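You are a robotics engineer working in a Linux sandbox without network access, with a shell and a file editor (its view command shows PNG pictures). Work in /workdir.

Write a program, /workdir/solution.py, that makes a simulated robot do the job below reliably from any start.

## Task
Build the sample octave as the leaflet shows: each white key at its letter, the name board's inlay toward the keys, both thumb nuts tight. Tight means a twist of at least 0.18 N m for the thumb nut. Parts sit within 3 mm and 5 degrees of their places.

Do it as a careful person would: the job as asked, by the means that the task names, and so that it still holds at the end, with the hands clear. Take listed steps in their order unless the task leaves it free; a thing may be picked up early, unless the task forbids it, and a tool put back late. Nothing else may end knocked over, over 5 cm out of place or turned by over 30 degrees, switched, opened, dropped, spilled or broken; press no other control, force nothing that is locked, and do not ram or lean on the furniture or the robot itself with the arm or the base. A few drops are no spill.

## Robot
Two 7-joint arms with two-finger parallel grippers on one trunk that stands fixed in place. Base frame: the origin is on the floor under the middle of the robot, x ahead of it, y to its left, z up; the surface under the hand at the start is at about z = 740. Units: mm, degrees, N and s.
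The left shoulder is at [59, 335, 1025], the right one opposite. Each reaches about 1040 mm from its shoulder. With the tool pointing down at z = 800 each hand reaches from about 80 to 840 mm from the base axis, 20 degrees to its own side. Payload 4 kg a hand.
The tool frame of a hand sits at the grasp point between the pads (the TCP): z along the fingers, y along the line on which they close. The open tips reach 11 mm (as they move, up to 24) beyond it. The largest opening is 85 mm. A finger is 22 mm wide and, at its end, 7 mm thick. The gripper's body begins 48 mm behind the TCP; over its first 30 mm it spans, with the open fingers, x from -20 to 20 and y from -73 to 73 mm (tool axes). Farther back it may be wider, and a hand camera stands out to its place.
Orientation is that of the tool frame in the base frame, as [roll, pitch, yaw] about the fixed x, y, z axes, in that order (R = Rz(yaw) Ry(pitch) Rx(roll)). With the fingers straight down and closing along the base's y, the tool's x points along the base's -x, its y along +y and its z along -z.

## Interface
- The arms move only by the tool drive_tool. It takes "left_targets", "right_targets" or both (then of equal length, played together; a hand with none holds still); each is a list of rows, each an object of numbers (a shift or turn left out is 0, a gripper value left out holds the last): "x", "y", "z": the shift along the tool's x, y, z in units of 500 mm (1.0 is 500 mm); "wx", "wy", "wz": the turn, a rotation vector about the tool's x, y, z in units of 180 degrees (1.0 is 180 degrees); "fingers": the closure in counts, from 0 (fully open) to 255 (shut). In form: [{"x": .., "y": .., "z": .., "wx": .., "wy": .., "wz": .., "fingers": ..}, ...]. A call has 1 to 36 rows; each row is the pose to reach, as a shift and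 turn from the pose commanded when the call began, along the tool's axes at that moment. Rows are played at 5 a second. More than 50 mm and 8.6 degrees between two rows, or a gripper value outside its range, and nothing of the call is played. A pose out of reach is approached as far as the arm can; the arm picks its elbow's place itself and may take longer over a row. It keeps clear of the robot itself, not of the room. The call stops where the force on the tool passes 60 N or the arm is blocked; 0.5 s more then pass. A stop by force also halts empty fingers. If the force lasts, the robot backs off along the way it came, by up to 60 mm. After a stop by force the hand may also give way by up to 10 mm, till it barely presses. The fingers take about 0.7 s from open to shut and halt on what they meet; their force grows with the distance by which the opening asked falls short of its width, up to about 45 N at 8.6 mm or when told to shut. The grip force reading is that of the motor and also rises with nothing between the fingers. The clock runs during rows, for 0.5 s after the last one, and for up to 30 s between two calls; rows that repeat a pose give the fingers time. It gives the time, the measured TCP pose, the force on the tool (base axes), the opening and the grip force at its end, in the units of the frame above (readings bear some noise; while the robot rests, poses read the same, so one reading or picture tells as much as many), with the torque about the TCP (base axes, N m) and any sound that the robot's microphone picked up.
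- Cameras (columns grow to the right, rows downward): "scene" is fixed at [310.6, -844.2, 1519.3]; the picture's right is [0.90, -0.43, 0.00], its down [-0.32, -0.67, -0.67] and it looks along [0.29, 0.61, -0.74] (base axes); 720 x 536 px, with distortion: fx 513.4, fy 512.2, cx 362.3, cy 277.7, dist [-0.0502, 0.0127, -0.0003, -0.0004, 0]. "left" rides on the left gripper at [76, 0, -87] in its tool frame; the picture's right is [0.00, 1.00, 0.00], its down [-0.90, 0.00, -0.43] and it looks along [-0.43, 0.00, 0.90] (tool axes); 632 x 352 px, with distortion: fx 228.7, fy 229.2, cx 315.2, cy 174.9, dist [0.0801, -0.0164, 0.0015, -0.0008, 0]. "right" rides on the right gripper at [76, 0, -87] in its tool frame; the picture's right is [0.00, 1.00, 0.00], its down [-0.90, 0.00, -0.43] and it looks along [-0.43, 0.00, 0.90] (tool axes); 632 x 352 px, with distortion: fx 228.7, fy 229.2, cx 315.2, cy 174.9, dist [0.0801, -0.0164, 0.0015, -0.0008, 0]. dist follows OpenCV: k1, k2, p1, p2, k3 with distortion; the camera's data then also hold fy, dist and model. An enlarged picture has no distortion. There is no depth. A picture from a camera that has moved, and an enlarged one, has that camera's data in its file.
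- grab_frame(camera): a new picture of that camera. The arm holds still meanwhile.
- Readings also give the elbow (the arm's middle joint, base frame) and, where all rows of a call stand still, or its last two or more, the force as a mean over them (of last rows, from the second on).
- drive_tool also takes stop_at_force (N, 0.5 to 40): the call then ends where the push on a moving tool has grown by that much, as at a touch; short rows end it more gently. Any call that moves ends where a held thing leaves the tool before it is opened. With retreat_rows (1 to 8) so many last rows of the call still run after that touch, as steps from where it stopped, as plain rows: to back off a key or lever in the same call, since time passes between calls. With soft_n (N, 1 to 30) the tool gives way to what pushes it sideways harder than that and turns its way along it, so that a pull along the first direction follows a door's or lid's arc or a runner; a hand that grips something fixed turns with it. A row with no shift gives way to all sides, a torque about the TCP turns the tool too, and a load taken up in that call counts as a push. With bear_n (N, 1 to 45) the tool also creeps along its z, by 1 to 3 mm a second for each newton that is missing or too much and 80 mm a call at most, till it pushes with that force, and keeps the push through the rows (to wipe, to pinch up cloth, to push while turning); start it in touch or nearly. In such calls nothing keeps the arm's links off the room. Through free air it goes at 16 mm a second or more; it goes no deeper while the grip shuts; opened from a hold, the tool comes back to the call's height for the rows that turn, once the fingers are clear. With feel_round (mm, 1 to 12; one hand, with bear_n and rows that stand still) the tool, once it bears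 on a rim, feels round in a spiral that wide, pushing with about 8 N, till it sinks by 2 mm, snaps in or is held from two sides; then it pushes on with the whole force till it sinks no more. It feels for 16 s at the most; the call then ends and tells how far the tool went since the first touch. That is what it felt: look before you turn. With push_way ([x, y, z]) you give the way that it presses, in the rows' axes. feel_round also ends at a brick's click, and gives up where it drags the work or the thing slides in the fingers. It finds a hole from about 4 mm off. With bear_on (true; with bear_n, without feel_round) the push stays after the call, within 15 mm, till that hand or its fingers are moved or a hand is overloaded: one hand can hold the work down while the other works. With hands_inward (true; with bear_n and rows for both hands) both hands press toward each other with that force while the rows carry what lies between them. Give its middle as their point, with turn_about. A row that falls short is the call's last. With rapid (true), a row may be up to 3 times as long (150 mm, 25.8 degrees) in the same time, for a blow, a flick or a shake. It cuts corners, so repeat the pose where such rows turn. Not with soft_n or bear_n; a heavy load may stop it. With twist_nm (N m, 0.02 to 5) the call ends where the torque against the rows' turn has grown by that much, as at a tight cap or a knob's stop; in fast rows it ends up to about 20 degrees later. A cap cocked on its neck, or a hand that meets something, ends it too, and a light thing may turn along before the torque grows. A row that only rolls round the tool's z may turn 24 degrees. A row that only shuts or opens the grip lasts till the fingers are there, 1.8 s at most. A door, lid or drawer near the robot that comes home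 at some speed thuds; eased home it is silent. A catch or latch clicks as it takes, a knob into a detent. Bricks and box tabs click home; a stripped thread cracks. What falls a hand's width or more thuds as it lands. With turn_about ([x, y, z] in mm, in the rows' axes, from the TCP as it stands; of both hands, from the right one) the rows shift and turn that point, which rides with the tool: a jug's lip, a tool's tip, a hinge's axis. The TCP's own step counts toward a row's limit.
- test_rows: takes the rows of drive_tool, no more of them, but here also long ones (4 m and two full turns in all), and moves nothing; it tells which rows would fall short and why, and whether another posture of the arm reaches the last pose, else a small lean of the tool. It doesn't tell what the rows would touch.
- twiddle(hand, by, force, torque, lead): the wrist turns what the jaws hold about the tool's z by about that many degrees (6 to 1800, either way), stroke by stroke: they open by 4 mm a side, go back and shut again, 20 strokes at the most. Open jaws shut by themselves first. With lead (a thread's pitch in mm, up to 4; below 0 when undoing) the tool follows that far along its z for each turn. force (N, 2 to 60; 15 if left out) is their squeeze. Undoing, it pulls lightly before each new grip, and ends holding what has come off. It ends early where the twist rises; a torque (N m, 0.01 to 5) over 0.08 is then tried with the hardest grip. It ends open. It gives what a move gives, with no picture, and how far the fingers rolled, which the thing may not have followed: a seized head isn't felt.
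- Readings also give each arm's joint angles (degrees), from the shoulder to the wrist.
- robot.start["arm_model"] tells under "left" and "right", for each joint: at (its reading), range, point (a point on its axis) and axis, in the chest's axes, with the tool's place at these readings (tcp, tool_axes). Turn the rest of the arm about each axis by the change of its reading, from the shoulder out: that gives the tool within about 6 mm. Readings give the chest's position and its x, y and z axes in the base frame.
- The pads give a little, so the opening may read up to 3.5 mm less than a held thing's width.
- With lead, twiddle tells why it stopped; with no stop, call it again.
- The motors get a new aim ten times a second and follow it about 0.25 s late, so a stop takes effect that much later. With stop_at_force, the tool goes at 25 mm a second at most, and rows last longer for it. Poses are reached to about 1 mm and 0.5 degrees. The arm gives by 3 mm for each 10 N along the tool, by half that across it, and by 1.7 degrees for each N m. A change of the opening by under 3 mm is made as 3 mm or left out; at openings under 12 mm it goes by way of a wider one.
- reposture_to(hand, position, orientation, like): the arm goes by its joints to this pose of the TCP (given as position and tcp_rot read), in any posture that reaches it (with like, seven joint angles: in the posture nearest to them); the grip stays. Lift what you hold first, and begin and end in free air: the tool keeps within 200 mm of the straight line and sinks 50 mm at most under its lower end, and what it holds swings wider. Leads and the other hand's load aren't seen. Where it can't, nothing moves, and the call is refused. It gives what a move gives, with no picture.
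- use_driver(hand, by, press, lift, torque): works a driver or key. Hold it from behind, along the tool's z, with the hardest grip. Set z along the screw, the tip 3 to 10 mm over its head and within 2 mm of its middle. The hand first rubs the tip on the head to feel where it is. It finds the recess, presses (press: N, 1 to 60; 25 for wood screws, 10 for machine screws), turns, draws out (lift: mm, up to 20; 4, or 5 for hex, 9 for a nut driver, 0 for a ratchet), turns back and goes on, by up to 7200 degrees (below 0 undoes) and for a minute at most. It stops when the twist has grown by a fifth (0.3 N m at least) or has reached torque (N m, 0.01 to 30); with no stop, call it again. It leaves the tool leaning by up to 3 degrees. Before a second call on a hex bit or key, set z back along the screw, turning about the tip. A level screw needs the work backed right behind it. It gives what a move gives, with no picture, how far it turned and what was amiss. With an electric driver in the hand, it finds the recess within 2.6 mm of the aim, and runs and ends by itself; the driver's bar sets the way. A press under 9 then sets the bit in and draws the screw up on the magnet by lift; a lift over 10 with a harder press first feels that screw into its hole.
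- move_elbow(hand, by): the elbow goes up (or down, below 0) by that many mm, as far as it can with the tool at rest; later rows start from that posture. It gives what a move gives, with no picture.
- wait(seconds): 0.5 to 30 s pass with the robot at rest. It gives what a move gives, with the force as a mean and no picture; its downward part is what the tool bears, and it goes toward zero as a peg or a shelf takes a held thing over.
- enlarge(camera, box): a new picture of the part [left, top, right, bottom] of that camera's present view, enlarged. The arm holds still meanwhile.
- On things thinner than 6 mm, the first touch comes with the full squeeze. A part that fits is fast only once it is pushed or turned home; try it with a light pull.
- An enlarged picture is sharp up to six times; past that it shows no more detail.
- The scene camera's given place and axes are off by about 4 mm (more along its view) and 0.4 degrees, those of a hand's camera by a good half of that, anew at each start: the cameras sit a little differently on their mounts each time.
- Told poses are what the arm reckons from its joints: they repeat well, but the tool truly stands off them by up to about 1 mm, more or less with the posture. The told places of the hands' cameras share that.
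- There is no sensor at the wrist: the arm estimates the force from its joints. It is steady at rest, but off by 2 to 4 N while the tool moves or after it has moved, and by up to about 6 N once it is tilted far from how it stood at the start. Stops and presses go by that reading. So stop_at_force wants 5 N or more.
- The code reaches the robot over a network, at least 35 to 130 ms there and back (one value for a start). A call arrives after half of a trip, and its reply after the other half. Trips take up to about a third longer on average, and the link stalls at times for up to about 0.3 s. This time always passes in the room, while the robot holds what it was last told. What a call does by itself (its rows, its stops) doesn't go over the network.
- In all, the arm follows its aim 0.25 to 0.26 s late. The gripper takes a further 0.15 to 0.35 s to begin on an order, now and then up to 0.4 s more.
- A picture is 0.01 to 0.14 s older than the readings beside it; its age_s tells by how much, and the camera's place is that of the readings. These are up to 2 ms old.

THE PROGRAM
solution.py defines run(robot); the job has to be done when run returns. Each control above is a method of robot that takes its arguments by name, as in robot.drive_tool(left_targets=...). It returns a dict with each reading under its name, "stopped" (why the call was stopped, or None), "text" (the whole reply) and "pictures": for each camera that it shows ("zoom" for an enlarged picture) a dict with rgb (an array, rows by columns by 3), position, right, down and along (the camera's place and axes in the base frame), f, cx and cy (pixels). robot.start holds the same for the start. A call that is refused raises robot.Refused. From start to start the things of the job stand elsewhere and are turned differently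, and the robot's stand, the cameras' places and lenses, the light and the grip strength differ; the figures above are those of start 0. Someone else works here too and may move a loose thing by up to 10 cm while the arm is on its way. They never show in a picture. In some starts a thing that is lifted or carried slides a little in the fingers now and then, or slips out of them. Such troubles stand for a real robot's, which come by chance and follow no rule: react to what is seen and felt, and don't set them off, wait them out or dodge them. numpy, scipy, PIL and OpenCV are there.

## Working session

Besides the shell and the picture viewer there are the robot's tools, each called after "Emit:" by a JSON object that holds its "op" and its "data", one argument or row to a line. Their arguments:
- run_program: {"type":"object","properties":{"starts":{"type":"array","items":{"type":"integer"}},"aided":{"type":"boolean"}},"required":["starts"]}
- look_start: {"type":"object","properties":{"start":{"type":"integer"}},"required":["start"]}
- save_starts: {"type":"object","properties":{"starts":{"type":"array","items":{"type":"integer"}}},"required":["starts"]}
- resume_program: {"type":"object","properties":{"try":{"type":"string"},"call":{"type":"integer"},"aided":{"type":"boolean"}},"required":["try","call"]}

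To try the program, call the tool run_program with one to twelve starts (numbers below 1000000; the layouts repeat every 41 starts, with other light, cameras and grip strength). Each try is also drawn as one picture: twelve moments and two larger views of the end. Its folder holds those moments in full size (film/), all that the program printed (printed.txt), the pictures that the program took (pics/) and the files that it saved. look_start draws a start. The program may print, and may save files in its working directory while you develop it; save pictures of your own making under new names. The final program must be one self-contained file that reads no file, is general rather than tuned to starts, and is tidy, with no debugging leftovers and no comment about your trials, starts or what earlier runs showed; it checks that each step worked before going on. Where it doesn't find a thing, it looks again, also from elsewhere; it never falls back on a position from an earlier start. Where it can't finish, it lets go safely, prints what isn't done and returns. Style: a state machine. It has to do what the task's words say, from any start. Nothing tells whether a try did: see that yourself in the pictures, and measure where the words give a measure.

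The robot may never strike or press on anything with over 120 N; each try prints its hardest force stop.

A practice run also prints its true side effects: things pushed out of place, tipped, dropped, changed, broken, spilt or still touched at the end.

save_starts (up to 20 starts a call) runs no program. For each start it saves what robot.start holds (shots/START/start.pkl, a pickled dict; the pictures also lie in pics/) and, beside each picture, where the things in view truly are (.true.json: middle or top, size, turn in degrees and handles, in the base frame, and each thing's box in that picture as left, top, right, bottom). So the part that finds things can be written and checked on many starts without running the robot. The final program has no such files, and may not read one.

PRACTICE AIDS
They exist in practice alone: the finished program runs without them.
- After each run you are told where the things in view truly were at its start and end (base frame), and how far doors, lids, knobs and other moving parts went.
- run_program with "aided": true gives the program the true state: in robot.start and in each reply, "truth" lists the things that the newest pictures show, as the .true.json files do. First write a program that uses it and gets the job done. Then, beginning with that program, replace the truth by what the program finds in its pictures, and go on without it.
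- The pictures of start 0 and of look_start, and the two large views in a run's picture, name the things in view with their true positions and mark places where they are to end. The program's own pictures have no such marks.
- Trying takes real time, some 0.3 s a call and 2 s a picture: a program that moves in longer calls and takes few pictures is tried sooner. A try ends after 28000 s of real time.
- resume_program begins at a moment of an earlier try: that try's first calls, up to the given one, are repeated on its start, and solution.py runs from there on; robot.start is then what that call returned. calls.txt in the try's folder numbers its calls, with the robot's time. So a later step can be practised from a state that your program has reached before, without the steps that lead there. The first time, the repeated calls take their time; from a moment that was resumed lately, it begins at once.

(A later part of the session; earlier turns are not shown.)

```bash
cd /workdir; ls; wc -l src/*.py dev/*.py; cat src/a_head.py src/b_geometry.py src/c_parts.py
```

```text
__pycache__
build.sh
dev
pics
runs
shots
solution.py
src
start0
    19 src/a_head.py
   148 src/b_geometry.py
   189 src/c_parts.py
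   197 src/d_vision.py
   226 src/e_chart.py
    98 src/f_bench.py
   160 src/g_arms.py
   175 src/h_plan.py
   280 src/i_job.py
    20 dev/e1.py
    35 dev/fitframe.py
    74 dev/kit.py
    73 dev/lib0.py
    81 dev/meas.py
    14 dev/mont.py
     2 dev/t0.py
    22 dev/t1.py
    36 dev/t2.py
    29 dev/t3.py
    29 dev/t4.py
    14 dev/t5.py
    16 dev/t6.py
    19 dev/t7.py
    13 dev/tri.py
    65 dev/zdev.py
  2034 total
"""Builds the sample octave: keys, stop rail, thumb nuts, key blocks, key slip and name board.

Every part is modelled by a few convex solids. The same models serve to find the parts in the
pictures of the hand cameras, to fit their poses by their edges and to keep the hands clear of
them. A state machine takes the parts in the leaflet's order. Units are mm, degrees and N.
"""
import itertools
from collections import namedtuple
from enum import Enum, auto
from functools import lru_cache

import cv2
import numpy as np
from scipy.optimize import linear_sum_assignment
from scipy.spatial.transform import Rotation

TABLE = 740.0
HANDS = ("left", "right")
SIDE = {"left": 1, "right": -1}


# ---------------------------------------------------------------------------------- geometry

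def pose(position=(0, 0, 0), turn=(0, 0, 0)):
    """The 4 x 4 pose with this position and this rotation vector."""
    matrix = np.eye(4)
    matrix[:3, :3] = Rotation.from_rotvec(turn, degrees=True).as_matrix()
    matrix[:3, 3] = position
    return matrix


def upright(x, y, z, yaw=0.0):
    return pose((x, y, z), (0, 0, yaw))


def inverse(matrix):
    return np.linalg.inv(matrix)


def moved(matrix, points):
    return np.asarray(points) @ matrix[:3, :3].T + matrix[:3, 3]


def raised(matrix, height):
    return pose((0, 0, height)) @ matrix


def turn_of(matrix):
    return Rotation.from_matrix(matrix[:3, :3]).as_rotvec(degrees=True)


def yaw_of(matrix):
    return np.degrees(np.arctan2(matrix[1, 0], matrix[0, 0]))


def wrapped(angle):
    return (angle + 180) % 360 - 180


def unit(vectors):
    return vectors / (np.linalg.norm(vectors, axis=-1, keepdims=True) + 1e-12)


Solid = namedtuple("Solid", "lower upper paint")


def box(x0, x1, y0, y1, z0, z1, paint, z_far=None, taper=(0, 0)):
    """A box whose top may rise to z_far at x1, and be drawn in at the front and the sides."""
    z_far = z1 if z_far is None else z_far
    front, side = taper
    lower = [(x0, y0, z0), (x1, y0, z0), (x1, y1, z0), (x0, y1, z0)]
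    upper = [(x0 + front, y0 + side, z1), (x1, y0 + side, z_far),
             (x1, y1 - side, z_far), (x0 + front, y1 - side, z1)]
    return Solid(np.array(lower, float), np.array(upper, float), paint)


def cylinder(x, y, radius, z0, z1, paint, sides=12):
    angles = np.arange(sides) * 2 * np.pi / sides
    ring = np.stack([x + radius * np.cos(angles), y + radius * np.sin(angles), 0 * angles], 1)
    return Solid(ring + (0, 0, z0), ring + (0, 0, z1), paint)


class Shape:
    """A union of convex solids, with stations along its edges for matching in pictures."""

    FACES = 14

    def __init__(self, solids):
        self.solids = solids
        self.paints = np.array([PAINTS.index(solid.paint) for solid in solids])
        corners = [np.vstack([solid.lower, solid.upper]) for solid in solids]
        self.low = np.array([points.min(0) for points in corners])
        self.high = np.array([points.max(0) for points in corners])
        self.normals = np.zeros((len(solids), self.FACES, 3))
        self.offsets = np.ones((len(solids), self.FACES))
        stations = []
        for index, (lower, upper, paint) in enumerate(solids):
            after = np.roll(np.arange(len(lower)), -1)
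            sides = unit(np.cross(lower[after] - lower, upper - lower))
            top = unit(np.cross(upper[1] - upper[0], upper[2] - upper[1]))
            bottom = -unit(np.cross(lower[1] - lower[0], lower[2] - lower[1]))
            normals = np.vstack([sides, top, bottom])
            self.normals[index, :len(normals)] = normals
            self.offsets[index, :len(normals)] = (normals * np.vstack([lower, upper[0], lower[0]])).sum(1)
            if paint == "unknown":
                continue
            for this, other in enumerate(after):
                for start, end, face in ((lower[this], lower[other], bottom),
                                         (upper[this], upper[other], top),
                                         (lower[other], upper[other], sides[other])):
                    length = np.linalg.norm(end - start)
                    count = int(0.6 * length ** 0.7 + 0.4)
                    for share in (np.arange(count) + 0.7) / (count + 0.4):
                        stations.append([start + share * (end - start), (end - start) / length,
                                         sides[this], face])
        self.stations = np.array(stations).reshape(-1, 4, 3)

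    def cast(self, origin, rays):
        """The distance to the first hit of each ray, and the paint and the normal there."""
        distance = np.full(len(rays), np.inf)
        paint, normal = np.zeros(len(rays), int), np.zeros((len(rays), 3))
        middle = (self.low + self.high) / 2 - origin
        miss = (middle ** 2).sum(1) - (rays @ middle.T) ** 2
        ray, solid = np.nonzero(miss < ((self.high - self.low) ** 2).sum(1) / 4)
        slope = np.einsum("nfk,nk->nf", self.normals[solid], rays[ray]) + 1e-12
        crossing = (self.offsets - self.normals @ origin)[solid] / slope
        entries = np.where(slope < 0, crossing, -np.inf)
        face, entry = entries.argmax(1), entries.max(1)
        hit = np.flatnonzero((entry > 0) & (entry < np.where(slope > 0, crossing, np.inf).min(1)))
        hit = hit[np.argsort(-entry[hit])]
        distance[ray[hit]] = entry[hit]
        paint[ray[hit]] = self.paints[solid[hit]]
        normal[ray[hit]] = self.normals[solid[hit], face[hit]]
        return distance, paint, normal


class Body:
    """A shape at a pose."""

    def __init__(self, shape, where):
        self.shape, self.pose = shape, where

    def boxes(self):
        """A row for each solid: its middle, its half sizes and its three axes."""
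        low, high = self.shape.low, self.shape.high
        rows = np.empty((len(low), 5, 3))
        rows[:, 0] = moved(self.pose, (low + high) / 2)
        rows[:, 1] = (high - low) / 2
        rows[:, 2:] = self.pose[:3, :3].T
        return rows


def clearance(these, those, enough=12.0):
    """The least gap between two sets of boxes, by their separating axes."""
    spread = [np.einsum("na,nak->nk", rows[:, 1], abs(rows[:, 2:])) for rows in (these, those)]
    apart = abs(these[:, None, 0] - those[None, :, 0]) - spread[0][:, None] - spread[1][None]
    first, second = np.nonzero(apart.max(2) < enough)
    if not len(first):
        return enough
    a, b = these[first], those[second]
    crossed = np.cross(a[:, 2:, None], b[:, None, 2:]).reshape(-1, 9, 3)
    crossed[np.linalg.norm(crossed, axis=2) < 1e-3] = (0, 0, 1)
    axes = np.concatenate([a[:, 2:], b[:, 2:], unit(crossed)], 1)
    gaps = abs(np.einsum("nak,nk->na", axes, a[:, 0] - b[:, 0]))
    for rows in (a, b):
        gaps -= np.einsum("nab,nb->na", abs(axes @ rows[:, 2:].transpose(0, 2, 1)), rows[:, 1])
    return min(gaps.max(1).min(), enough)


# ------------------------------------------------------------------------------------- parts
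# The frame's x runs from the key fronts to the back, its y to the left, its z up from the table.
# A loose part's x runs along it, the jaws close along its y, and its z starts at its underside.

COLOURS = {
    "unknown": (0, 0, 0), "table": (85, 112, 92), "white": (239, 238, 226),
    "wood": (212, 193, 150), "black": (46, 46, 42), "red": (140, 40, 40),
    "brass": (205, 160, 50), "brown": (118, 83, 63), "felt": (40, 100, 72), "hole": (60, 42, 30),
}
PAINTS = list(COLOURS)
LETTERS = "CDEFGAB"
NATURAL_SLOTS = dict(zip(LETTERS, (0, 2, 4, 5, 7, 9, 11)))
SHARP_SLOTS = (1, 3, 6, 8, 10)
HEAD_PITCH = 23.5
DECK, KEY_SEAT, POST_TOP, STUD_TOP = 14.0, 34.0, 66.0, 87.0
RAIL_HEIGHT, NUT_HEIGHT, STAND_FLOOR = 15.3, 15.3, 7.0
SLIP_X, BLOCK_X, NATURAL_PIN, SHARP_PIN, POST_X, FLANK_Y = -7.6, 88.5, 180.0, 198.0, 271.8, 102.8


def slot_y(slot):
    """Five key tails share the width of C to E, seven that of F to B."""
    if slot < 5:
        return 3.5 * HEAD_PITCH - (slot + 0.5) * 3 * HEAD_PITCH / 5
    return 0.5 * HEAD_PITCH - (slot - 4.5) * 4 * HEAD_PITCH / 7


def head_y(letter):
    return (3 - LETTERS.index(letter)) * HEAD_PITCH


def head_offset(letter):
    return head_y(letter) - slot_y(NATURAL_SLOTS[letter])


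def frame_shape():
    solids = [box(-19.6, 356.6, -124.3, 124.3, 2, DECK, "brown"),
              box(8.3, 87.8, -82.7, 82.7, DECK, 19.7, "wood"),
              box(169.9, 207.8, -82.7, 82.7, DECK, 31.5, "wood"),
              box(301.3, 354.7, -87.8, 87.8, DECK, 30.7, "wood"),
              box(305.7, 329.5, -83.3, 83.3, 30.7, KEY_SEAT, "felt"),
              box(330.5, 354.7, -87.8, 87.8, 30.7, 30.9, "white")]
    pins = [(NATURAL_PIN, slot_y(slot), 24.2, head_y(letter), 9.5) for letter, slot in NATURAL_SLOTS.items()]
    pins += [(SHARP_PIN, slot_y(slot), 72.2, slot_y(slot), 6.4) for slot in SHARP_SLOTS]
    for x, y, front_x, front_y, radius in pins:
        solids += [cylinder(x, y, 5.4, 31.5, KEY_SEAT, "red"),
                   cylinder(x, y, 2, KEY_SEAT, 71.5, "unknown", 6),
                   cylinder(front_x, front_y, radius, 19.7, 23.8, "felt"),
                   cylinder(front_x, front_y, 2, 23.8, 44, "unknown", 6)]
    for side in (1, -1):
        solids += [cylinder(POST_X, side * FLANK_Y, 7.8, DECK, POST_TOP, "brass"),
                   cylinder(POST_X, side * FLANK_Y, 3, POST_TOP, STUD_TOP, "unknown", 6),
                   cylinder(42, side * FLANK_Y, 3.4, DECK, 28.7, "wood"),
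                   cylinder(122, side * FLANK_Y, 3.4, DECK, 28.7, "wood"),
                   cylinder(SLIP_X, side * 89.7, 2, DECK, 28.7, "unknown", 6)]
    return Shape(solids)


def key_stick(front, back):
    """The wooden part of a key, whose origin lies under the mortise for the balance pin."""
    return [box(front, back, -6.1, 6.1, 0, 24.2, "wood"),
            box(-14, 22, -6.1, 6.1, 24.2, 30.3, "wood"),
            box(-4.7, 4.7, -3.2, 3.2, 30.3, 30.4, "red")]


def natural_shape(head=0.0):
    """A white key whose head lies `head` to the left of its tail."""
    return Shape(key_stick(-129, 151.7) + [
        box(-176, -129, head - 11.2, head + 11.2, 0, 24.2, "wood"),
        box(-177.7, -129, head - 11.2, head + 11.2, 24.2, 25.7, "white"),
        box(-129, -28.1, -6.1, 6.1, 24.2, 25.7, "white")])


def sharp_shape():
    return Shape(key_stick(-47, 133.8) + [
        box(-144.1, -47, -6.1, 6.1, 0, 11.6, "wood"),
        box(-144.1, -47, -6.1, 6.1, 11.6, 24.2, "black"),
        box(-144.1, -48, -5.5, 5.5, 24.2, 37, "black", taper=(7.2, 0.9))])


def block_shape(inward):
    """A key block whose groove opens to the side `inward` of its y."""
    wall = sorted((-inward * 18.2, inward * 11.3))
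    cheek = sorted((inward * 18.2, inward * 11.3))
    return Shape([box(-88.4, 15.5, -18.2, 18.2, 0, 50.3, "black", 67.1),
                  box(15.5, 44, -18.2, 18.2, 0, 67.1, "black", 87.6),
                  box(44, 88.4, *wall, 0, 87.6, "black"),
                  box(44, 65, *cheek, 0, 87.6, "black"),
                  box(65, 75, *cheek, 0, 47, "black"),
                  box(75, 88.4, *cheek, 0, 87.6, "black")])


def rail_shape():
    return Shape([box(-117.7, 117.7, -9, 9, 0, RAIL_HEIGHT, "wood")]
                 + [cylinder(x, 0, 3.4, RAIL_HEIGHT, RAIL_HEIGHT + 0.1, "hole") for x in (-FLANK_Y, FLANK_Y)])


def nut_shape():
    return Shape([cylinder(0, 0, 13.6, 0, NUT_HEIGHT, "brass"),
                  cylinder(0, 0, 3.1, NUT_HEIGHT, NUT_HEIGHT + 0.1, "hole")])


def slip_shape():
    return Shape([box(-121.2, 121.2, -6.2, 6.2, 0, 34, "black")])


def board_shape():
    """The name board, with the middle of its inlay on the side of its y."""
    return Shape([box(-90.5, 90.5, -3.8, 3.8, 0, 45, "brown"), box(-6, 6, 3.8, 3.9, 20, 27, "brass")])


def stand_shape():
    return Shape([box(-40, 40, 5, 18, 0, 19.2, "wood"), box(-40, 40, -18, -5, 0, 19.2, "wood")])


def joined(shape, other, where):
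    """One shape made of two, the second standing at `where` in the axes of the first."""
    return Shape(shape.solids + [Solid(moved(where, lower), moved(where, upper), paint)
                                 for lower, upper, paint in other.solids])


def fingertip(opening):
    """How far the fingertips reach beyond the TCP at this opening."""
    return float(np.interp(opening, (0, 25, 45, 65, 85), (24.5, 23.5, 21.2, 17.2, 11)))


@lru_cache(maxsize=None)
def hand_shape(opening):
    """The gripper, its camera and the wrist in the tool frame, at an opening in whole mm."""
    tip, half = fingertip(opening), opening / 2
    solids = [box(-38, 38, -38, 38, -310, -78, "unknown"),
              box(-21, 21, -45, 45, -80, -48, "unknown"),
              box(-52, -30, -25, 25, -117, -77, "unknown"),
              box(30, 97, -21, 21, -125, -72, "unknown"),
              box(-46, 85, -46, 46, -175, -125, "unknown")]
    steps = ((0, 8, 11, 0, 8), (8, 38, 11, 0, 12.5), (38, 50, 14, 0, 32), (50, 63, 20, 0, 41))
    for side in (1, -1):
        for near, far, width, inner, outer in steps:
            span = sorted((side * (half + inner), side * min(half + outer, 74)))
            solids.append(box(-width, width, *span, tip - far, tip - near, "unknown"))
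        span = sorted((side * 30, side * min(55 + half / 2, 74)))
        solids.append(box(-20, 20, *span, -95, tip - 63, "unknown"))
    return Shape(solids)


# spots: where to grip, as x along the part and the height of its top there, the best first.
# depths: how far the fingers reach down its sides. give: how far keys may yield to a finger.
Kind = namedtuple("Kind", "name width spots depths give")
NATURAL = Kind("white key", 12.2, ((-42, 25.7), (-65, 25.7), (-90, 25.7)), (13, 8.5), 0)
SHARP = Kind("sharp", 11, ((-62, 37), (-85, 37)), (11,), 0)
RAIL = Kind("stop rail", 18, ((25, 15.3), (-25, 15.3), (50, 15.3), (-50, 15.3)), (12.5,), 0)
NUT = Kind("thumb nut", 27, ((0, 15.3),), (12,), 0)
BLOCK = Kind("key block", 36.6, ((22, 71), (2, 65), (-18, 62)), (24, 16), 0)
SLIP = Kind("key slip", 12.6, ((30, 34), (-30, 34), (55, 34), (-55, 34)), (9,), 11)
BOARD = Kind("name board", 7.6, ((15, 45), (-15, 45), (40, 45), (-40, 45)), (20,), 0)
FRAME = Kind("frame", 38, ((0, 31.5), (40, 31.5), (-40, 31.5)), (13,), 0)


class Part(Body):
    """A part of the kit, with the poses in the frame's axes that are right for it."""

    def __init__(self, name, kind, shape, seats):
        super().__init__(shape, None)
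        self.name, self.kind, self.seats = name, kind, seats
        self.tries = 0


def kit():
    """The parts in the order of the leaflet."""

    def naturals(letters):
        return [Part(f"key {letter}", NATURAL, natural_shape(head_offset(letter)),
                     [upright(NATURAL_PIN, slot_y(NATURAL_SLOTS[letter]), KEY_SEAT)]) for letter in letters]

    def sharps(slots):
        return [Part(f"sharp {SHARP_SLOTS.index(slot) + 1}", SHARP, sharp,
                     [upright(SHARP_PIN, slot_y(slot), KEY_SEAT)]) for slot in slots]

    sharp, nut = sharp_shape(), nut_shape()
    return [*naturals("CDE"), *sharps(SHARP_SLOTS[:2]), *naturals("FGAB"), *sharps(SHARP_SLOTS[2:]),
            Part("stop rail", RAIL, rail_shape(), [upright(POST_X, 0, POST_TOP, yaw) for yaw in (90, -90)]),
            *(Part(f"{hand} thumb nut", NUT, nut,
                   [upright(POST_X, SIDE[hand] * FLANK_Y, POST_TOP + RAIL_HEIGHT, yaw) for yaw in range(0, 360, 45)])
              for hand in HANDS),
            *(Part(f"{name} key block", BLOCK, block_shape(-side), [upright(BLOCK_X, side * FLANK_Y, DECK)])
              for name, side in (("bass", 1), ("treble", -1))),
            Part("key slip", SLIP, slip_shape(), [upright(SLIP_X, 0, DECK, yaw) for yaw in (90, -90)]),
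            Part("name board", BOARD, board_shape(), [upright(BLOCK_X + 70, 0, DECK + 47, 90)])]
```

```bash
cd /workdir; cat src/g_arms.py src/h_plan.py
```

```text
# -------------------------------------------------------------------------------------- arms

UPPER_ARM, FOREARM, WRIST = 421.0, 314.0, 310.0
CAMERA_PLACE = np.array([76.0, 0.0, -87.0])
CAMERA_AIM = unit(np.array([-0.32, 0.0, 0.95]))
WHOLE_VIEW, FAR_VIEW = (0, 0, 632, 352), (136, 20, 496, 220)
SHUT = 255


class Trouble(Exception):
    """Something didn't go as planned; the robot has to get clear and look afresh."""


def attitude(yaw, tilt=0.0, roll=0.0):
    """Fingers down and the camera towards `yaw`; with a tilt the fingers point that way, too."""
    return pose(turn=(0, 0, yaw)) @ pose(turn=(roll, 0, 0)) @ pose(turn=(0, -tilt, 0)) @ np.diag([1.0, -1, -1, 1])


def shoulder_to_wrist(hand, tool):
    return tool[:3, 3] - WRIST * tool[:3, 2] - (59, 335 * SIDE[hand], 1025)


def heading(hand, tool):
    """The yaw of the tool, counted within the range of the wrist, and its angle to the arm."""
    arm = shoulder_to_wrist(hand, tool)
    bearing = np.degrees(np.arctan2(arm[1], arm[0]))
    twist = wrapped(np.degrees(np.arctan2(tool[0, 1], -tool[1, 1])) - bearing)
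    return bearing + twist, twist


def reaches(hand, tool):
    """Whether the arm gets there with its elbow up and its wrist neither straight nor wound up."""
    arm = shoulder_to_wrist(hand, tool)
    span = np.linalg.norm(arm)
    if not 300 < span < 718 or arm[0] < 60 or abs(heading(hand, tool)[1]) > 152:
        return False
    forearm = np.arcsin(arm[2] / span) - np.arccos((span ** 2 + FOREARM ** 2 - UPPER_ARM ** 2) / (2 * span * FOREARM))
    fingers = np.arctan2(tool[2, 2], tool[:2, 2] @ unit(arm[:2]))
    return 4 < np.degrees(forearm - fingers) < 108


def between(hand, start, end, shares):
    """Poses on the straight way, turning about the vertical the way round that the wrist can."""
    yaws = [heading(hand, tool)[0] for tool in (start, end)]
    leans = [pose(turn=(0, 0, -yaw)) @ tool for yaw, tool in zip(yaws, (start, end))]
    change = turn_of(inverse(leans[0]) @ leans[1])
    poses = []
    for share in shares:
        tool = pose(turn=(0, 0, yaws[0] + share * (yaws[1] - yaws[0]))) @ leans[0] @ pose(turn=share * change)
        tool[:3, 3] = start[:3, 3] + share * (end[:3, 3] - start[:3, 3])
        poses.append(tool)
    return poses


def way(hand, start, end, pace):
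    """A pose for each row of a move that begins and ends gently; pace 1 is the arm's fastest."""
    samples = [start, *between(hand, start, end, (0.25, 0.5, 0.75, 1))]
    turn = sum(np.linalg.norm(turn_of(inverse(a) @ b)) for a, b in zip(samples, samples[1:]))
    rows = max(np.linalg.norm(end[:3, 3] - start[:3, 3]) / 47, turn / 8) / pace
    if rows <= 1:
        return [end]
    speeds = np.r_[0.5, np.ones(int(np.ceil(rows)) - 1), 0.5]
    return between(hand, start, end, np.cumsum(speeds) / speeds.sum())


def rows_for(start, poses):
    steps = (inverse(start) @ tool for tool in poses)
    return [dict(zip(("x", "y", "z", "wx", "wy", "wz"), map(float, np.r_[step[:3, 3] / 500, turn_of(step) / 180])))
            for step in steps]


def viewpoint(hand, target, distance, yaw=0.0, roll=0.0):
    """A pose within reach from which the hand's camera looks down at the target, or None."""
    for tilt in (18, 8, 28, -2, 38, -12, 48):
        tool = attitude(yaw, tilt, roll)
        tool[:3, 3] = target - tool[:3, :3] @ (CAMERA_PLACE + distance * CAMERA_AIM)
        if reaches(hand, tool):
            return tool
    return None


def rest_pose(hand):
    return pose((400, 520 * SIDE[hand], 1040)) @ attitude(0, 5)


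class Arms:
    """The robot's controls, in poses."""

    def __init__(self, robot):
        self.robot, self.reading = robot, robot.start
        self.cameras = {hand: Camera() for hand in HANDS}

    def call(self, control, **arguments):
        try:
            self.reading = getattr(self.robot, control)(**arguments)
        except self.robot.Refused as refusal:
            raise Trouble(f"{control} was refused: {refusal}") from None
        return self.reading

    def tool(self, hand):
        turn = Rotation.from_euler("xyz", self.reading[f"{hand}_tcp_rot"], degrees=True)
        return pose(self.reading[f"{hand}_position"], turn.as_rotvec(degrees=True))

    def opening(self, hand):
        return float(self.reading[f"{hand}_width"])

    def unfold(self, hand):
        """Brings the arm into its working posture, elbow up and camera on the far side."""
        self.call("reposture_to", hand=hand, position=[500, 330 * SIDE[hand], 1030],
                  orientation=[180, -15, 0], like=[0, 6, 0, 110, 0, 48, 0])

    def drive(self, ways, opening=None, **options):
        """Plays the poses given for each hand; returns why that was stopped, if it was."""
        length = max(map(len, ways.values())) + 1
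        ways = {hand: poses + poses[-1:] * (length - len(poses)) for hand, poses in ways.items()}
        for chunk in np.array_split(np.arange(length), 1 + length // 23):
            targets = {f"{hand}_targets": rows_for(self.tool(hand), [poses[k] for k in chunk])
                       for hand, poses in ways.items()}
            if opening is not None:
                for rows in targets.values():
                    rows[0]["fingers"] = closure(opening)
            if self.call("drive_tool", **targets, **options)["stopped"]:
                return self.reading["stopped"]
        return None

    def travel(self, routes, pace=1.0, opening=None):
        """Takes each hand through its waypoints in free air."""
        ways = {}
        for hand, route in routes.items():
            stops = [self.tool(hand), *route]
            ways[hand] = [tool for a, b in zip(stops, stops[1:]) for tool in way(hand, a, b, pace)]
        stopped = self.drive(ways, opening)
        if stopped:
            raise Trouble(stopped)
        for hand, route in routes.items():
            miss = inverse(self.tool(hand)) @ route[-1]
            if np.linalg.norm(miss[:3, 3]) > 4 or np.linalg.norm(turn_of(miss)) > 2:
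                raise Trouble(f"the {hand} arm fell short")

    def move(self, hand, *route, pace=1.0, opening=None):
        self.travel({hand: route}, pace, opening)

    def feel(self, hand, target, force):
        """Moves slowly until the target or a touch; returns how far above the target it ends."""
        self.drive({hand: way(hand, self.tool(hand), target, 0.12)}, stop_at_force=force)
        return self.tool(hand)[2, 3] - target[2, 3]

    def set_fingers(self, hand, opening):
        self.call("drive_tool", **{f"{hand}_targets": [{"fingers": closure(opening)}]})

    def look(self, hand, window=WHOLE_VIEW):
        picture = self.call("enlarge", camera=hand, box=list(window))["pictures"]["zoom"]
        return View(picture, self.cameras[hand], Body(hand_shape(round(self.opening(hand))), self.tool(hand)))


def closure(opening):
    """The finger counts for an opening in mm."""
    return int(round(np.interp(opening, (0, 11.2, 21.2, 31.5, 45.2, 65.2, 85), (SHUT, 220, 190, 160, 120, 60, 0))))


# ---------------------------------------------------------------------------------- planning

HOVER = 62.0
TILTS = (0, 8, -8, 16, -16, 24, -24, 32, -32, 40, -40)

# tool: the pose of the TCP in the part's axes. seat: the target in the frame's axes, or None
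# for a place on the table. release: how far above the target the fingers have to let go.
Grip = namedtuple("Grip", "hand tool opening cost")
Transfer = namedtuple("Transfer", "part grip target seat release")


def hand_boxes(tool, opening):
    return Body(hand_shape(round(opening)), tool).boxes()


def grips(part):
    """Every grip that the part offers, the surest first."""
    kind, found = part.kind, []
    axes = upright(NATURAL_PIN + 8.85, 0, 0, 90) if kind is FRAME else np.eye(4)
    yaws = range(0, 360, 45) if kind is NUT else (0, 180)
    for (rank, (x, top)), depth, yaw, tilt in itertools.product(enumerate(kind.spots), kind.depths, yaws, TILTS):
        tip = top - depth + 11 * abs(np.sin(np.radians(tilt)))
        tool = axes @ pose((x, 0, tip)) @ attitude(yaw, tilt) @ pose((0, 0, -fingertip(kind.width)))
        end_hidden = kind in (RAIL, BLOCK, SLIP, BOARD) and (x > 0) != (yaw == 0)
        cost = 3 * rank + abs(tilt) / 3 + (tilt < 0) + (kind.depths[0] - depth) / 3 + 9 * end_hidden
        if tip < top - 2:
            found += [Grip(hand, tool, kind.width + spare, cost + extra)
                      for hand in HANDS for spare, extra in ((14, 0), (8, 2), (5, 7))]
    return sorted(found, key=lambda grip: grip.cost)


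def in_reach(grip, where):
    return all(reaches(grip.hand, raised(where @ grip.tool, height)) for height in (0, HOVER + 15))


def can_grip(part, grip, where, obstacles):
    """Whether the hand can come down on the part at that pose with its fingers open."""
    return in_reach(grip, where) and all(
        clearance(hand_boxes(raised(where @ grip.tool, height), grip.opening), obstacles) > 1.5
        for height in (0, 25, 50))


def release_height(part, grip, target, obstacles):
    """How far above its seat the part must be let go for the fingers to stay clear, or None."""
    if not in_reach(grip, target) or part.kind is NUT and abs(grip.tool[2, 2]) < 0.999:
        return None
    for height in (0, 3, 6, 9.2):
        boxes = hand_boxes(raised(target @ grip.tool, height + part.kind.give), part.kind.width + 2)
        if clearance(boxes, obstacles) > -0.5:
            return height
    return None


class Planner:
    """Finds the next transfer that brings a part nearer to its seat."""

    def __init__(self, bench):
        self.bench = bench

    def picks(self, part, *without):
        obstacles = self.bench.boxes(part, *without)
        return [grip for grip in grips(part) if can_grip(part, grip, part.pose, obstacles)]

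    def fittings(self, part, choice):
        """The transfers onto the frame that these grips allow, the best first."""
        obstacles, rated = self.bench.boxes(part), []
        for grip, seat in itertools.product(choice, part.seats):
            target = self.bench.frame.pose @ seat
            release = release_height(part, grip, target, obstacles)
            if release is not None:
                turn = heading(grip.hand, target @ grip.tool)[0] - heading(grip.hand, part.pose @ grip.tool)[0]
                strain = sum(np.linalg.norm(shoulder_to_wrist(grip.hand, where @ grip.tool)) / 150
                             + abs(heading(grip.hand, where @ grip.tool)[1]) / 40 for where in (part.pose, target))
                rated.append((grip.cost + release / 2 + abs(turn) / 60 + strain,
                              Transfer(part, grip, target, seat, release)))
        return [transfer for _, transfer in sorted(rated, key=lambda item: item[0])]

    def free_places(self, part, yaws):
        """Places on the table with room for the part, the nearest first."""
        obstacles, here = self.bench.boxes(part), part.pose[:3, 3]
        berth = 20 + part.shape.high[:, 2].max() / 3
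        places = [upright(x, y, TABLE, yaw) for x in range(260, 760, 40) for y in range(-720, 721, 40) for yaw in yaws]
        for place in sorted(places, key=lambda place: np.linalg.norm(place[:3, 3] - here)):
            body = Body(part.shape, place)
            if self.bench.has_room(body) and clearance(body.boxes(), obstacles, 60) > berth:
                yield place

    def set_down(self, part, choice, yaws, suits):
        """A transfer with one of these grips to the nearest free place that suits, or None."""
        obstacles = self.bench.boxes(part)
        for place in self.free_places(part, yaws):
            grip = next((grip for grip in choice if can_grip(part, grip, place, obstacles)), None)
            if grip is not None and suits(place):
                return Transfer(part, grip, place, None, 0)
        return None

    def next_transfer(self, part):
        choice = self.picks(part)
        if not choice:
            return self.make_way(part)
        direct = self.fittings(part, choice)
        if direct and direct[0].grip.cost < 14:
            return direct[0]
        return self.by_way_of_table(part, choice) or (direct[0] if direct else None)

    def by_way_of_table(self, part, choice):
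        """Sets the part down where it can be gripped anew in a way that suits its seat."""
        obstacles = self.bench.boxes(part)
        second = [transfer.grip for transfer in self.fittings(part, [grip for grip in grips(part) if grip.cost < 8])]
        own, final = yaw_of(part.pose), yaw_of(self.bench.frame.pose @ part.seats[0])
        return self.set_down(part, choice[:90], (own, final, final + 90, final - 90), lambda place: any(
            can_grip(part, grip, place, obstacles) for grip in second[:60]))

    def make_way(self, part):
        """Moves aside the loose part that keeps the hand from this one."""
        others = [other for other in self.bench.loose() if other is not part]
        for other in sorted(others, key=lambda other: clearance(other.boxes(), part.boxes(), 150))[:4]:
            wanted = self.picks(part, other)
            if wanted:
                hand = hand_boxes(part.pose @ wanted[0].tool, wanted[0].opening)
                transfer = self.aside(other, hand)
                if transfer:
                    return transfer
        return None

    def aside(self, part, needed):
        """A transfer that takes the part well clear of the boxes that are needed."""
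        own = yaw_of(part.pose)
        return self.set_down(part, self.picks(part)[:90], (own, own + 90, own - 90),
                             lambda place: clearance(Body(part.shape, place).boxes(), needed, 30) > 25)

    def frame_transfer(self):
        """Draws the frame near enough for upright hands to reach all over it; None if it is."""
        frame = self.bench.frame
        nuts = [part.pose[1, 3] - frame.pose[1, 3] for part in self.bench.loose() if part.kind is NUT]
        turner = "left" if sum(nuts) > 0 else "right"
        needs = [(turner, (POST_X, side * FLANK_Y, 125)) for side in (1, -1) if nuts]
        needs += [(hand, (NATURAL_PIN - 20, -75 * SIDE[hand], 125)) for hand in HANDS]
        for distance in range(0, 300, 10):
            if all(np.linalg.norm(shoulder_to_wrist(
                    hand, pose(moved(frame.pose, point) - (distance, 0, 0)) @ attitude(0))) < 692
                    for hand, point in needs):
                break
        if distance < 30:
            return None
        obstacles, options = self.bench.boxes(frame, *self.bench.leaflets), []
        for aside in sorted(range(-40, 41, 8), key=abs):
            sweep_boxes = np.vstack([Body(frame.shape, pose((-distance * k / 8, aside * k / 8, 0)) @ frame.pose).boxes()[:1]
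                                     for k in range(1, 9)])
            options.append((clearance(sweep_boxes, obstacles), pose((-distance, aside, 0)) @ frame.pose, sweep_boxes))
        gap, target, sweep_boxes = max(options, key=lambda option: option[0])
        if gap < 2:
            return self.aside(min(self.bench.loose(), key=lambda part: clearance(part.boxes(), sweep_boxes)), sweep_boxes)
        choice = [grip for grip in self.picks(frame) if in_reach(grip, target)]
        if not choice:
            return None
        return Transfer(frame, min(choice, key=lambda grip: grip.cost + abs(heading(
            grip.hand, target @ grip.tool)[1]) / 40), target, None, 0)

    def route(self, hand, start, end, opening, part=None, hold=None):
        """Waypoints up, across and down, no higher than the hand and what it holds need."""
        obstacles = self.bench.boxes(part)
        shares = np.linspace(0, 1, 4 + int(np.linalg.norm(end[:3, 3] - start[:3, 3]) / 25
                                           + abs(heading(hand, end)[0] - heading(hand, start)[0]) / 6))
        for level in np.arange(min(start[2, 3], end[2, 3]), TABLE + 330, 12):
            above = [raised(tool, max(level - tool[2, 3], 0)) for tool in (start, end)]
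            tools = between(hand, *above, shares)
            boxes = [hand_boxes(tool, opening) for tool in tools]
            if part is not None:
                boxes += [Body(part.shape, tool @ inverse(hold)).boxes() for tool in tools]
            if clearance(np.vstack(boxes), obstacles) > 5.5:
                return [*above, end]
        raise Trouble("there is no free way")
```

```bash
cd /workdir; cat src/i_job.py dev/zdev.py; cat build.sh
```

```text
# --------------------------------------------------------------------------------------- job

class State(Enum):
    UNFOLD = auto()
    SURVEY = auto()
    CHOOSE = auto()
    APPROACH = auto()
    GRIP = auto()
    DRAW = auto()
    CARRY = auto()
    AIM = auto()
    LOWER = auto()
    SCREW = auto()
    RELEASE = auto()
    CHECK = auto()
    RECOVER = auto()
    FINISH = auto()
    DONE = auto()


SURVEY_ROWS = ((345, 4), (500, 18), (660, 25), (760, 42))
SURVEY_COLUMNS = {"left": (50, 260, 470), "right": (-160, -370, -580)}
SHOWS_WELL = 0.45
MOST_TRIES, MOST_SURVEYS = 8, 14
NUT_TORQUE = 0.3
NUDGES = ((0, 0), (0, 0), (0, 0.8), (0, -0.8), (1.2, 0), (-1.2, 0))


class Job:
    """The state machine: each state is a method that returns the next state."""

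    def __init__(self, robot):
        self.arms, self.bench = Arms(robot), Bench()
        self.planner = Planner(self.bench)
        self.transfer = None
        self.hold = None
        self.target = None
        self.misses = 0
        self.surveys = 0
        self.frame_drawn = False

    def run(self):
        state = State.UNFOLD
        while state is not State.DONE:
            try:
                state = getattr(self, state.name.lower())()
            except Trouble as trouble:
                print(f"{state.name.lower()}: {trouble}")
                state = State.FINISH if state is State.RECOVER else State.RECOVER

    # ---- helpers

    def go(self, hand, end, opening):
        """Takes an empty hand to a pose, over whatever is in the way."""
        wide = max(opening, self.arms.opening(hand))
        self.arms.move(hand, *self.planner.route(hand, self.arms.tool(hand), end, wide), opening=opening)

    def rest(self, hand):
        if np.linalg.norm((self.arms.tool(hand) - rest_pose(hand))[:3, 3]) > 30:
            self.go(hand, rest_pose(hand), 85)

    def look_over_table(self, shift):
        """Pictures of the whole table, both hands moving abreast."""
        views = []
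        for row, (x, tilt) in enumerate(SURVEY_ROWS):
            for column in (2, 1, 0) if row % 2 == 0 else (0, 1, 2):
                routes = {}
                for hand, place in zip(HANDS, (column, 2 - column)):
                    tool = attitude(0, tilt)
                    tool[:3, 3] = (x, SURVEY_COLUMNS[hand][place] + shift, 1120) - tool[:3, :3] @ CAMERA_PLACE
                    routes[hand] = [tool]
                self.arms.travel(routes, opening=85)
                views += [self.arms.look(hand, FAR_VIEW) for hand in HANDS]
        return views

    def calibrate(self):
        """Learns how the cameras sit, from views of the frame with the hands turned."""
        frame, views = self.bench.frame, []
        for hand in HANDS:
            self.rest(HANDS[hand == "left"])
            for yaw, distance in ((0, 270), (-60, 220), (-120, 270)):
                tool = viewpoint(hand, moved(frame.pose, (110, 0, DECK)), distance, yaw * SIDE[hand])
                if tool is not None:
                    self.go(hand, tool, 85)
                    views.append(self.arms.look(hand, (76, 0, 556, 267)))
        fit([frame], views, [], ON_TABLE, (10, 7, 5, 3, 2, 2), cameras=list(self.arms.cameras.values()))

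    def find_frame_in(self, view, *scene):
        """The frame's pose as this view shows it, errors of the view included."""
        frame = self.bench.frame
        seen = Body(frame.shape, frame.pose)
        scene = [*self.bench.bodies(frame, self.transfer.part), *scene]
        sweep(seen, [view], scene, {0: (6, 1.5), 1: (6, 1.5), 5: (1.5, 0.75)}, (170, 0, 0))
        if fit([seen], [view], scene, (3, 3, 1, 0.1, 0.1, 1), pivot=(170, 0, DECK)) < SHOWS_WELL:
            raise Trouble("the frame is not where it was")
        frame.pose = upright(*seen.pose[:2, 3], TABLE, yaw_of(seen.pose))
        return seen.pose

    def holding(self):
        part, grip = self.transfer[:2]
        return abs(self.arms.opening(grip.hand) - part.kind.width) < 3.5

    # ---- states

    def unfold(self):
        for hand in reversed(HANDS):
            self.arms.unfold(hand)
        return State.SURVEY

    def survey(self):
        self.surveys += 1
        if self.surveys > MOST_SURVEYS:
            return State.FINISH
        views = self.look_over_table((0, -70, 70)[(self.surveys - 1) % 3])
        for camera in self.arms.cameras.values():
            camera.gain = colour_gain([view for view in views if view.camera is camera])
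        first = self.bench.room is None
        if not self.bench.find_frame(views):
            return State.SURVEY
        if first:
            self.calibrate()
        self.bench.find_parts(views)
        return State.CHOOSE

    def choose(self):
        if not self.bench.to_do or self.bench.to_do[0].tries >= MOST_TRIES:
            return State.FINISH
        part = self.bench.to_do[0]
        if part.pose is None:
            return State.SURVEY
        self.transfer = None if self.frame_drawn else self.planner.frame_transfer()
        if self.transfer is None:
            self.frame_drawn = True
            self.transfer = self.planner.next_transfer(part)
            part.tries += 1
        if self.transfer is None:
            raise Trouble(f"there is no way to take the {part.name}")
        self.misses = 0
        return State.APPROACH

    def approach(self):
        """Hovers over the part and makes sure that it and its neighbours are where they were."""
        part, grip = self.transfer[:2]
        self.rest(HANDS[grip.hand == "left"])
        self.go(grip.hand, raised(part.pose @ grip.tool, HOVER), grip.opening)
        view = self.arms.look(grip.hand)
        if settle(part, [view], self.bench.bodies(), 6) < SHOWS_WELL:
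            raise Trouble(f"the {part.name} is not where it was")
        return State.GRIP

    def grip(self):
        part, grip = self.transfer[:2]
        tool = part.pose @ grip.tool
        self.arms.move(grip.hand, raised(tool, 42), pace=0.5)
        if self.arms.feel(grip.hand, tool, 10) > 2.5:
            raise Trouble(f"the hand met something on its way to the {part.name}")
        self.arms.set_fingers(grip.hand, 0)
        if not self.holding():
            raise Trouble(f"the fingers did not close on the {part.name}")
        self.hold = grip.tool
        return State.DRAW if part is self.bench.frame else State.CARRY

    def draw(self):
        frame, grip, target = self.transfer[:3]
        start = self.arms.tool(grip.hand)
        self.arms.move(grip.hand, target @ inverse(frame.pose) @ start, pace=0.25)
        frame.pose, self.hold = target, None
        self.arms.set_fingers(grip.hand, grip.opening)
        self.arms.move(grip.hand, raised(self.arms.tool(grip.hand), 110), pace=0.6)
        self.find_frame_in(self.arms.look(grip.hand))
        return State.CHOOSE

    def hover_over(self, target):
        """The tool's pose with the part just clear of all that lies round its target."""
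        part, obstacles = self.transfer.part, self.bench.boxes(self.transfer.part)
        heights = np.arange(110, 9, -2.0)
        clear = [clearance(Body(part.shape, raised(target, height)).boxes(), obstacles) > 6.5 for height in heights]
        return raised(target @ self.hold, heights[max(np.argmin([*clear, False]) - 1, 0)])

    def carry(self):
        part, grip, target = self.transfer[:3]
        start = raised(self.arms.tool(grip.hand), 20)
        route = self.planner.route(grip.hand, start, self.hover_over(target), part.kind.width, part, self.hold)
        self.arms.move(grip.hand, start, pace=0.25)
        self.arms.move(grip.hand, *route, pace=0.7)
        if not self.holding():
            raise Trouble(f"the {part.name} left the fingers")
        return State.AIM

    def aim(self):
        """Measures the held part and the frame in one picture, and lines the part up."""
        part, grip, target, seat = self.transfer[:4]
        for _ in range(3):
            view, tool = self.arms.look(grip.hand), self.arms.tool(grip.hand)
            held, scene = Body(part.shape, tool @ inverse(self.hold)), self.bench.bodies(part)
            pinch = moved(self.hold, (0, 0, fingertip(part.kind.width) - 5))
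            sweep(held, [view], scene, {0: (10, 1.25), 2: (6, 2), 4: (6, 1.5)}, pinch)
            if fit([held], [view], scene, (4, 0.7, 2, 0.3, 1.5, 0.4), pivot=pinch) < SHOWS_WELL:
                raise Trouble(f"the {part.name} doesn't show in the hand")
            self.hold = inverse(held.pose) @ tool
            if seat is not None:
                target = self.find_frame_in(view, held) @ seat @ pose((*NUDGES[self.misses], 0))
            self.target = target @ self.hold
            hover = self.hover_over(target)
            self.arms.move(grip.hand, hover, pace=0.4)
            change = inverse(tool) @ hover
            if np.linalg.norm(change[:3, 3]) < 6 and np.linalg.norm(turn_of(change)) < 1.5:
                break
        return State.LOWER

    def lower(self):
        part, grip, _, seat, release = self.transfer
        start = self.arms.tool(grip.hand)
        if part.kind is NUT and seat is not None:
            self.arms.feel(grip.hand, self.target, 6)
            return State.SCREW
        short = self.arms.feel(grip.hand, raised(self.target, release - (0 if release else 2)), 8)
        if not self.holding():
            raise Trouble(f"the {part.name} left the fingers")
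        if short < 5:
            return State.RELEASE
        self.misses += 1
        self.arms.move(grip.hand, start, pace=0.3)
        if self.misses == len(NUDGES):
            raise Trouble(f"the {part.name} doesn't go home")
        return State.AIM

    def screw(self):
        hand = self.transfer.grip.hand
        for _ in range(6):
            reply = self.arms.call("twiddle", hand=hand, by=1500, force=20, torque=NUT_TORQUE, lead=1.0)
            if "rose to the torque" in reply["text"]:
                break
        return State.RELEASE

    def release(self):
        part, grip, target, seat = self.transfer[:4]
        self.arms.set_fingers(grip.hand, grip.opening if seat is None else part.kind.width + 4)
        self.hold, part.pose = None, target if seat is None else self.bench.frame.pose @ seat
        self.arms.move(grip.hand, raised(self.arms.tool(grip.hand), HOVER), pace=0.4)
        return State.CHOOSE if seat is None else State.CHECK

    def check(self):
        """Looks at the part from the side, where a part that sits too high shows out of line."""
        part, grip, _, seat = self.transfer[:4]
        middle = moved(part.pose, (part.shape.low.min(0) + part.shape.high.max(0)) / 2)
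        yaw = 0 if part.kind is NUT else heading(grip.hand, part.pose @ grip.tool)[0]
        tools = (viewpoint(grip.hand, middle, 230, yaw, roll * SIDE[grip.hand]) for roll in (-24, 24, -12, 12, 0))
        self.go(grip.hand, next(tool for tool in tools if tool is not None), 85)
        view = self.arms.look(grip.hand)
        place = self.find_frame_in(view, part) @ seat
        part.pose = place
        sweep(part, [view], self.bench.bodies(), {2: (14, 1.5), 4: (4, 0.5)})
        shown = fit([part], [view], self.bench.bodies(), (1, 0.2, 4, 0.2, 2, 0.1))
        corners = np.vstack([part.shape.low, part.shape.high])
        error = np.linalg.norm(moved(part.pose, corners) - moved(place, corners), axis=1).max()
        print(f"{part.name}: shown {shown:.2f} error {error:.1f}", (inverse(place) @ part.pose)[:3, 3].round(1))
        self.bench.build_on(part, seat)
        return State.CHOOSE

    def recover(self):
        return State.FINISH

    def finish(self):
        for hand in HANDS:
            try:
                self.rest(hand)
            except Trouble as trouble:
                print(f"finish: {trouble}")
        if self.bench.to_do:
            print("Not done:", ", ".join(part.name for part in self.bench.to_do))
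        else:
            print("The octave is built.")
        return State.DONE


def run(robot):
    Job(robot).run()


# ---- development hooks
import pickle as _pk, time as _tm
np.set_printoptions(precision=2,suppress=True,linewidth=170)
_LOG=open('log.txt','w'); _J=[None]; _N=[0]; _CALLS=[0]
def log(*a): print(*a,file=_LOG,flush=True)
def _x(T): return np.r_[T[:3,3],turn_of(T)]
_call=Arms.call
def _call2(self,control,**kw):
    r=_call(self,control,**kw); _CALLS[0]+=1
    if r.get('stopped') or control=='twiddle' or 'sound' in r['text'].lower():
        log('   call',_CALLS[0],control,r.get('stopped'),'|',' / '.join(l for l in r['text'].split('\n') if any(k in l.lower() for k in('sound','rolled','strokes','stopped'))))
    return r
Arms.call=_call2
_look=Arms.look
def _look2(self,hand,window=WHOLE_VIEW):
    v=_look(self,hand,window); _N[0]+=1; v.name=f'v{_N[0]:03d}'
    p={k:x for k,x in self.reading['pictures']['zoom'].items() if k!='rgb'}
    cv2.imwrite(v.name+'.png',self.reading['pictures']['zoom']['rgb'][:,:,::-1])
    j=_J[0]; b=j.bench
    _pk.dump(dict(pic=p,hand=hand,tool=self.tool(hand),opening=self.opening(hand),mount=v.camera.mount,gain=v.camera.gain,state=_dump(j)),open(v.name+'.pkl','wb'))
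    return v
Arms.look=_look2
def _dump(j):
    b=j.bench; t=j.transfer
    return dict(frame=b.frame.pose,loose={p.name:p.pose for p in b.to_do},built=[(p.name,s) for p,s in b.built],stand=None if b.stand is None else b.stand.pose,
      leaflets=[(l.shape.high[0],l.pose) for l in b.leaflets],hold=j.hold,target=j.target,drawn=j.frame_drawn,
      transfer=None if t is None else (t.part.name,tuple(t.grip),t.target,t.seat,t.release),cams={h:(c.mount,c.gain) for h,c in j.arms.cameras.items()})
_fit=fit
def fit(bodies,views,scene,slack,*a,**k):
    p=bodies[0].pose; q=_fit(bodies,views,scene,slack,*a,**k)
    if len(views)==1: log('   fit',views[0].name,len(bodies[0].shape.solids),'q %.2f'%q,_x(inverse(p)@bodies[0].pose))
    return q
_feel=Arms.feel
def _feel2(self,hand,target,force):
    a=self.tool(hand); r=_feel(self,hand,target,force)
    log('   feel from',(a-target)[:3,3],turn_of(inverse(target)@a),'to',(self.tool(hand)-target)[:3,3],turn_of(inverse(target)@self.tool(hand)),'F',np.array(self.reading[hand+'_ft_force']),'w',self.opening(hand))
    return r
Arms.feel=_feel2
def _wrap(name):
    f=getattr(Job,name)
    def g(self):
        _J[0]=self; t0=_tm.process_time()
        log(f"{name} call {_CALLS[0]} t={self.arms.reading['clock']:.0f} pic {_N[0]}")
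        if name in('choose','aim','approach','carry'): _pk.dump(_dump(self),open(f'st{_CALLS[0]:04d}_{name}.pkl','wb'))
        try: r=f(self)
        except Trouble as e: log('  TROUBLE',e); raise
        t=self.transfer
        if name=='choose' and r is State.APPROACH:
            log('==',t.part.name,t.grip.hand,'at',_x(t.part.pose)[[0,1,5]],'grip',t.grip.tool[:3,3],'z',t.grip.tool[:3,2],'flip',t.grip.tool[0,0]<0,'cost %.1f'%t.grip.cost,'to',_x(t.target)[[0,1,5]],'seat' if t.seat is not None else 'table',t.release,'cpu %.1f'%(_tm.process_time()-t0))
        if name=='survey':
            log('  mounts',[_x(c.mount) for c in self.arms.cameras.values()],'cpu %.1f'%(_tm.process_time()-t0))
            log('  '+' '.join(f"{p.name}:{'-' if p.pose is None else _x(p.pose)[[0,1,5]].round().astype(int)}" for p in [self.bench.frame]+self.bench.to_do))
            if self.bench.room is not None: cv2.imwrite('room.png',self.bench.room*255)
        if name=='aim': log('   slid',_x(t.grip.tool@inverse(self.hold)))
        if name in('grip','carry','release'): log('   w',self.arms.opening(t.grip.hand),'J',self.arms.reading[t.grip.hand+'_joint angles'])
        return r
    setattr(Job,name,g)
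for _s in State:
    if _s is not State.DONE: _wrap(_s.name.lower())
_print=print
def print(*a,**k):
    if 'file' not in k: _print(*a,file=_LOG,flush=True)
    _print(*a,**k)
#!/bin/sh
# build.sh [extra dev files...] : solution.py = sources + extras
cd /workdir && cat src/[a-z]_*.py "$@" > solution.py && python3 -m py_compile solution.py && wc -l solution.py
```

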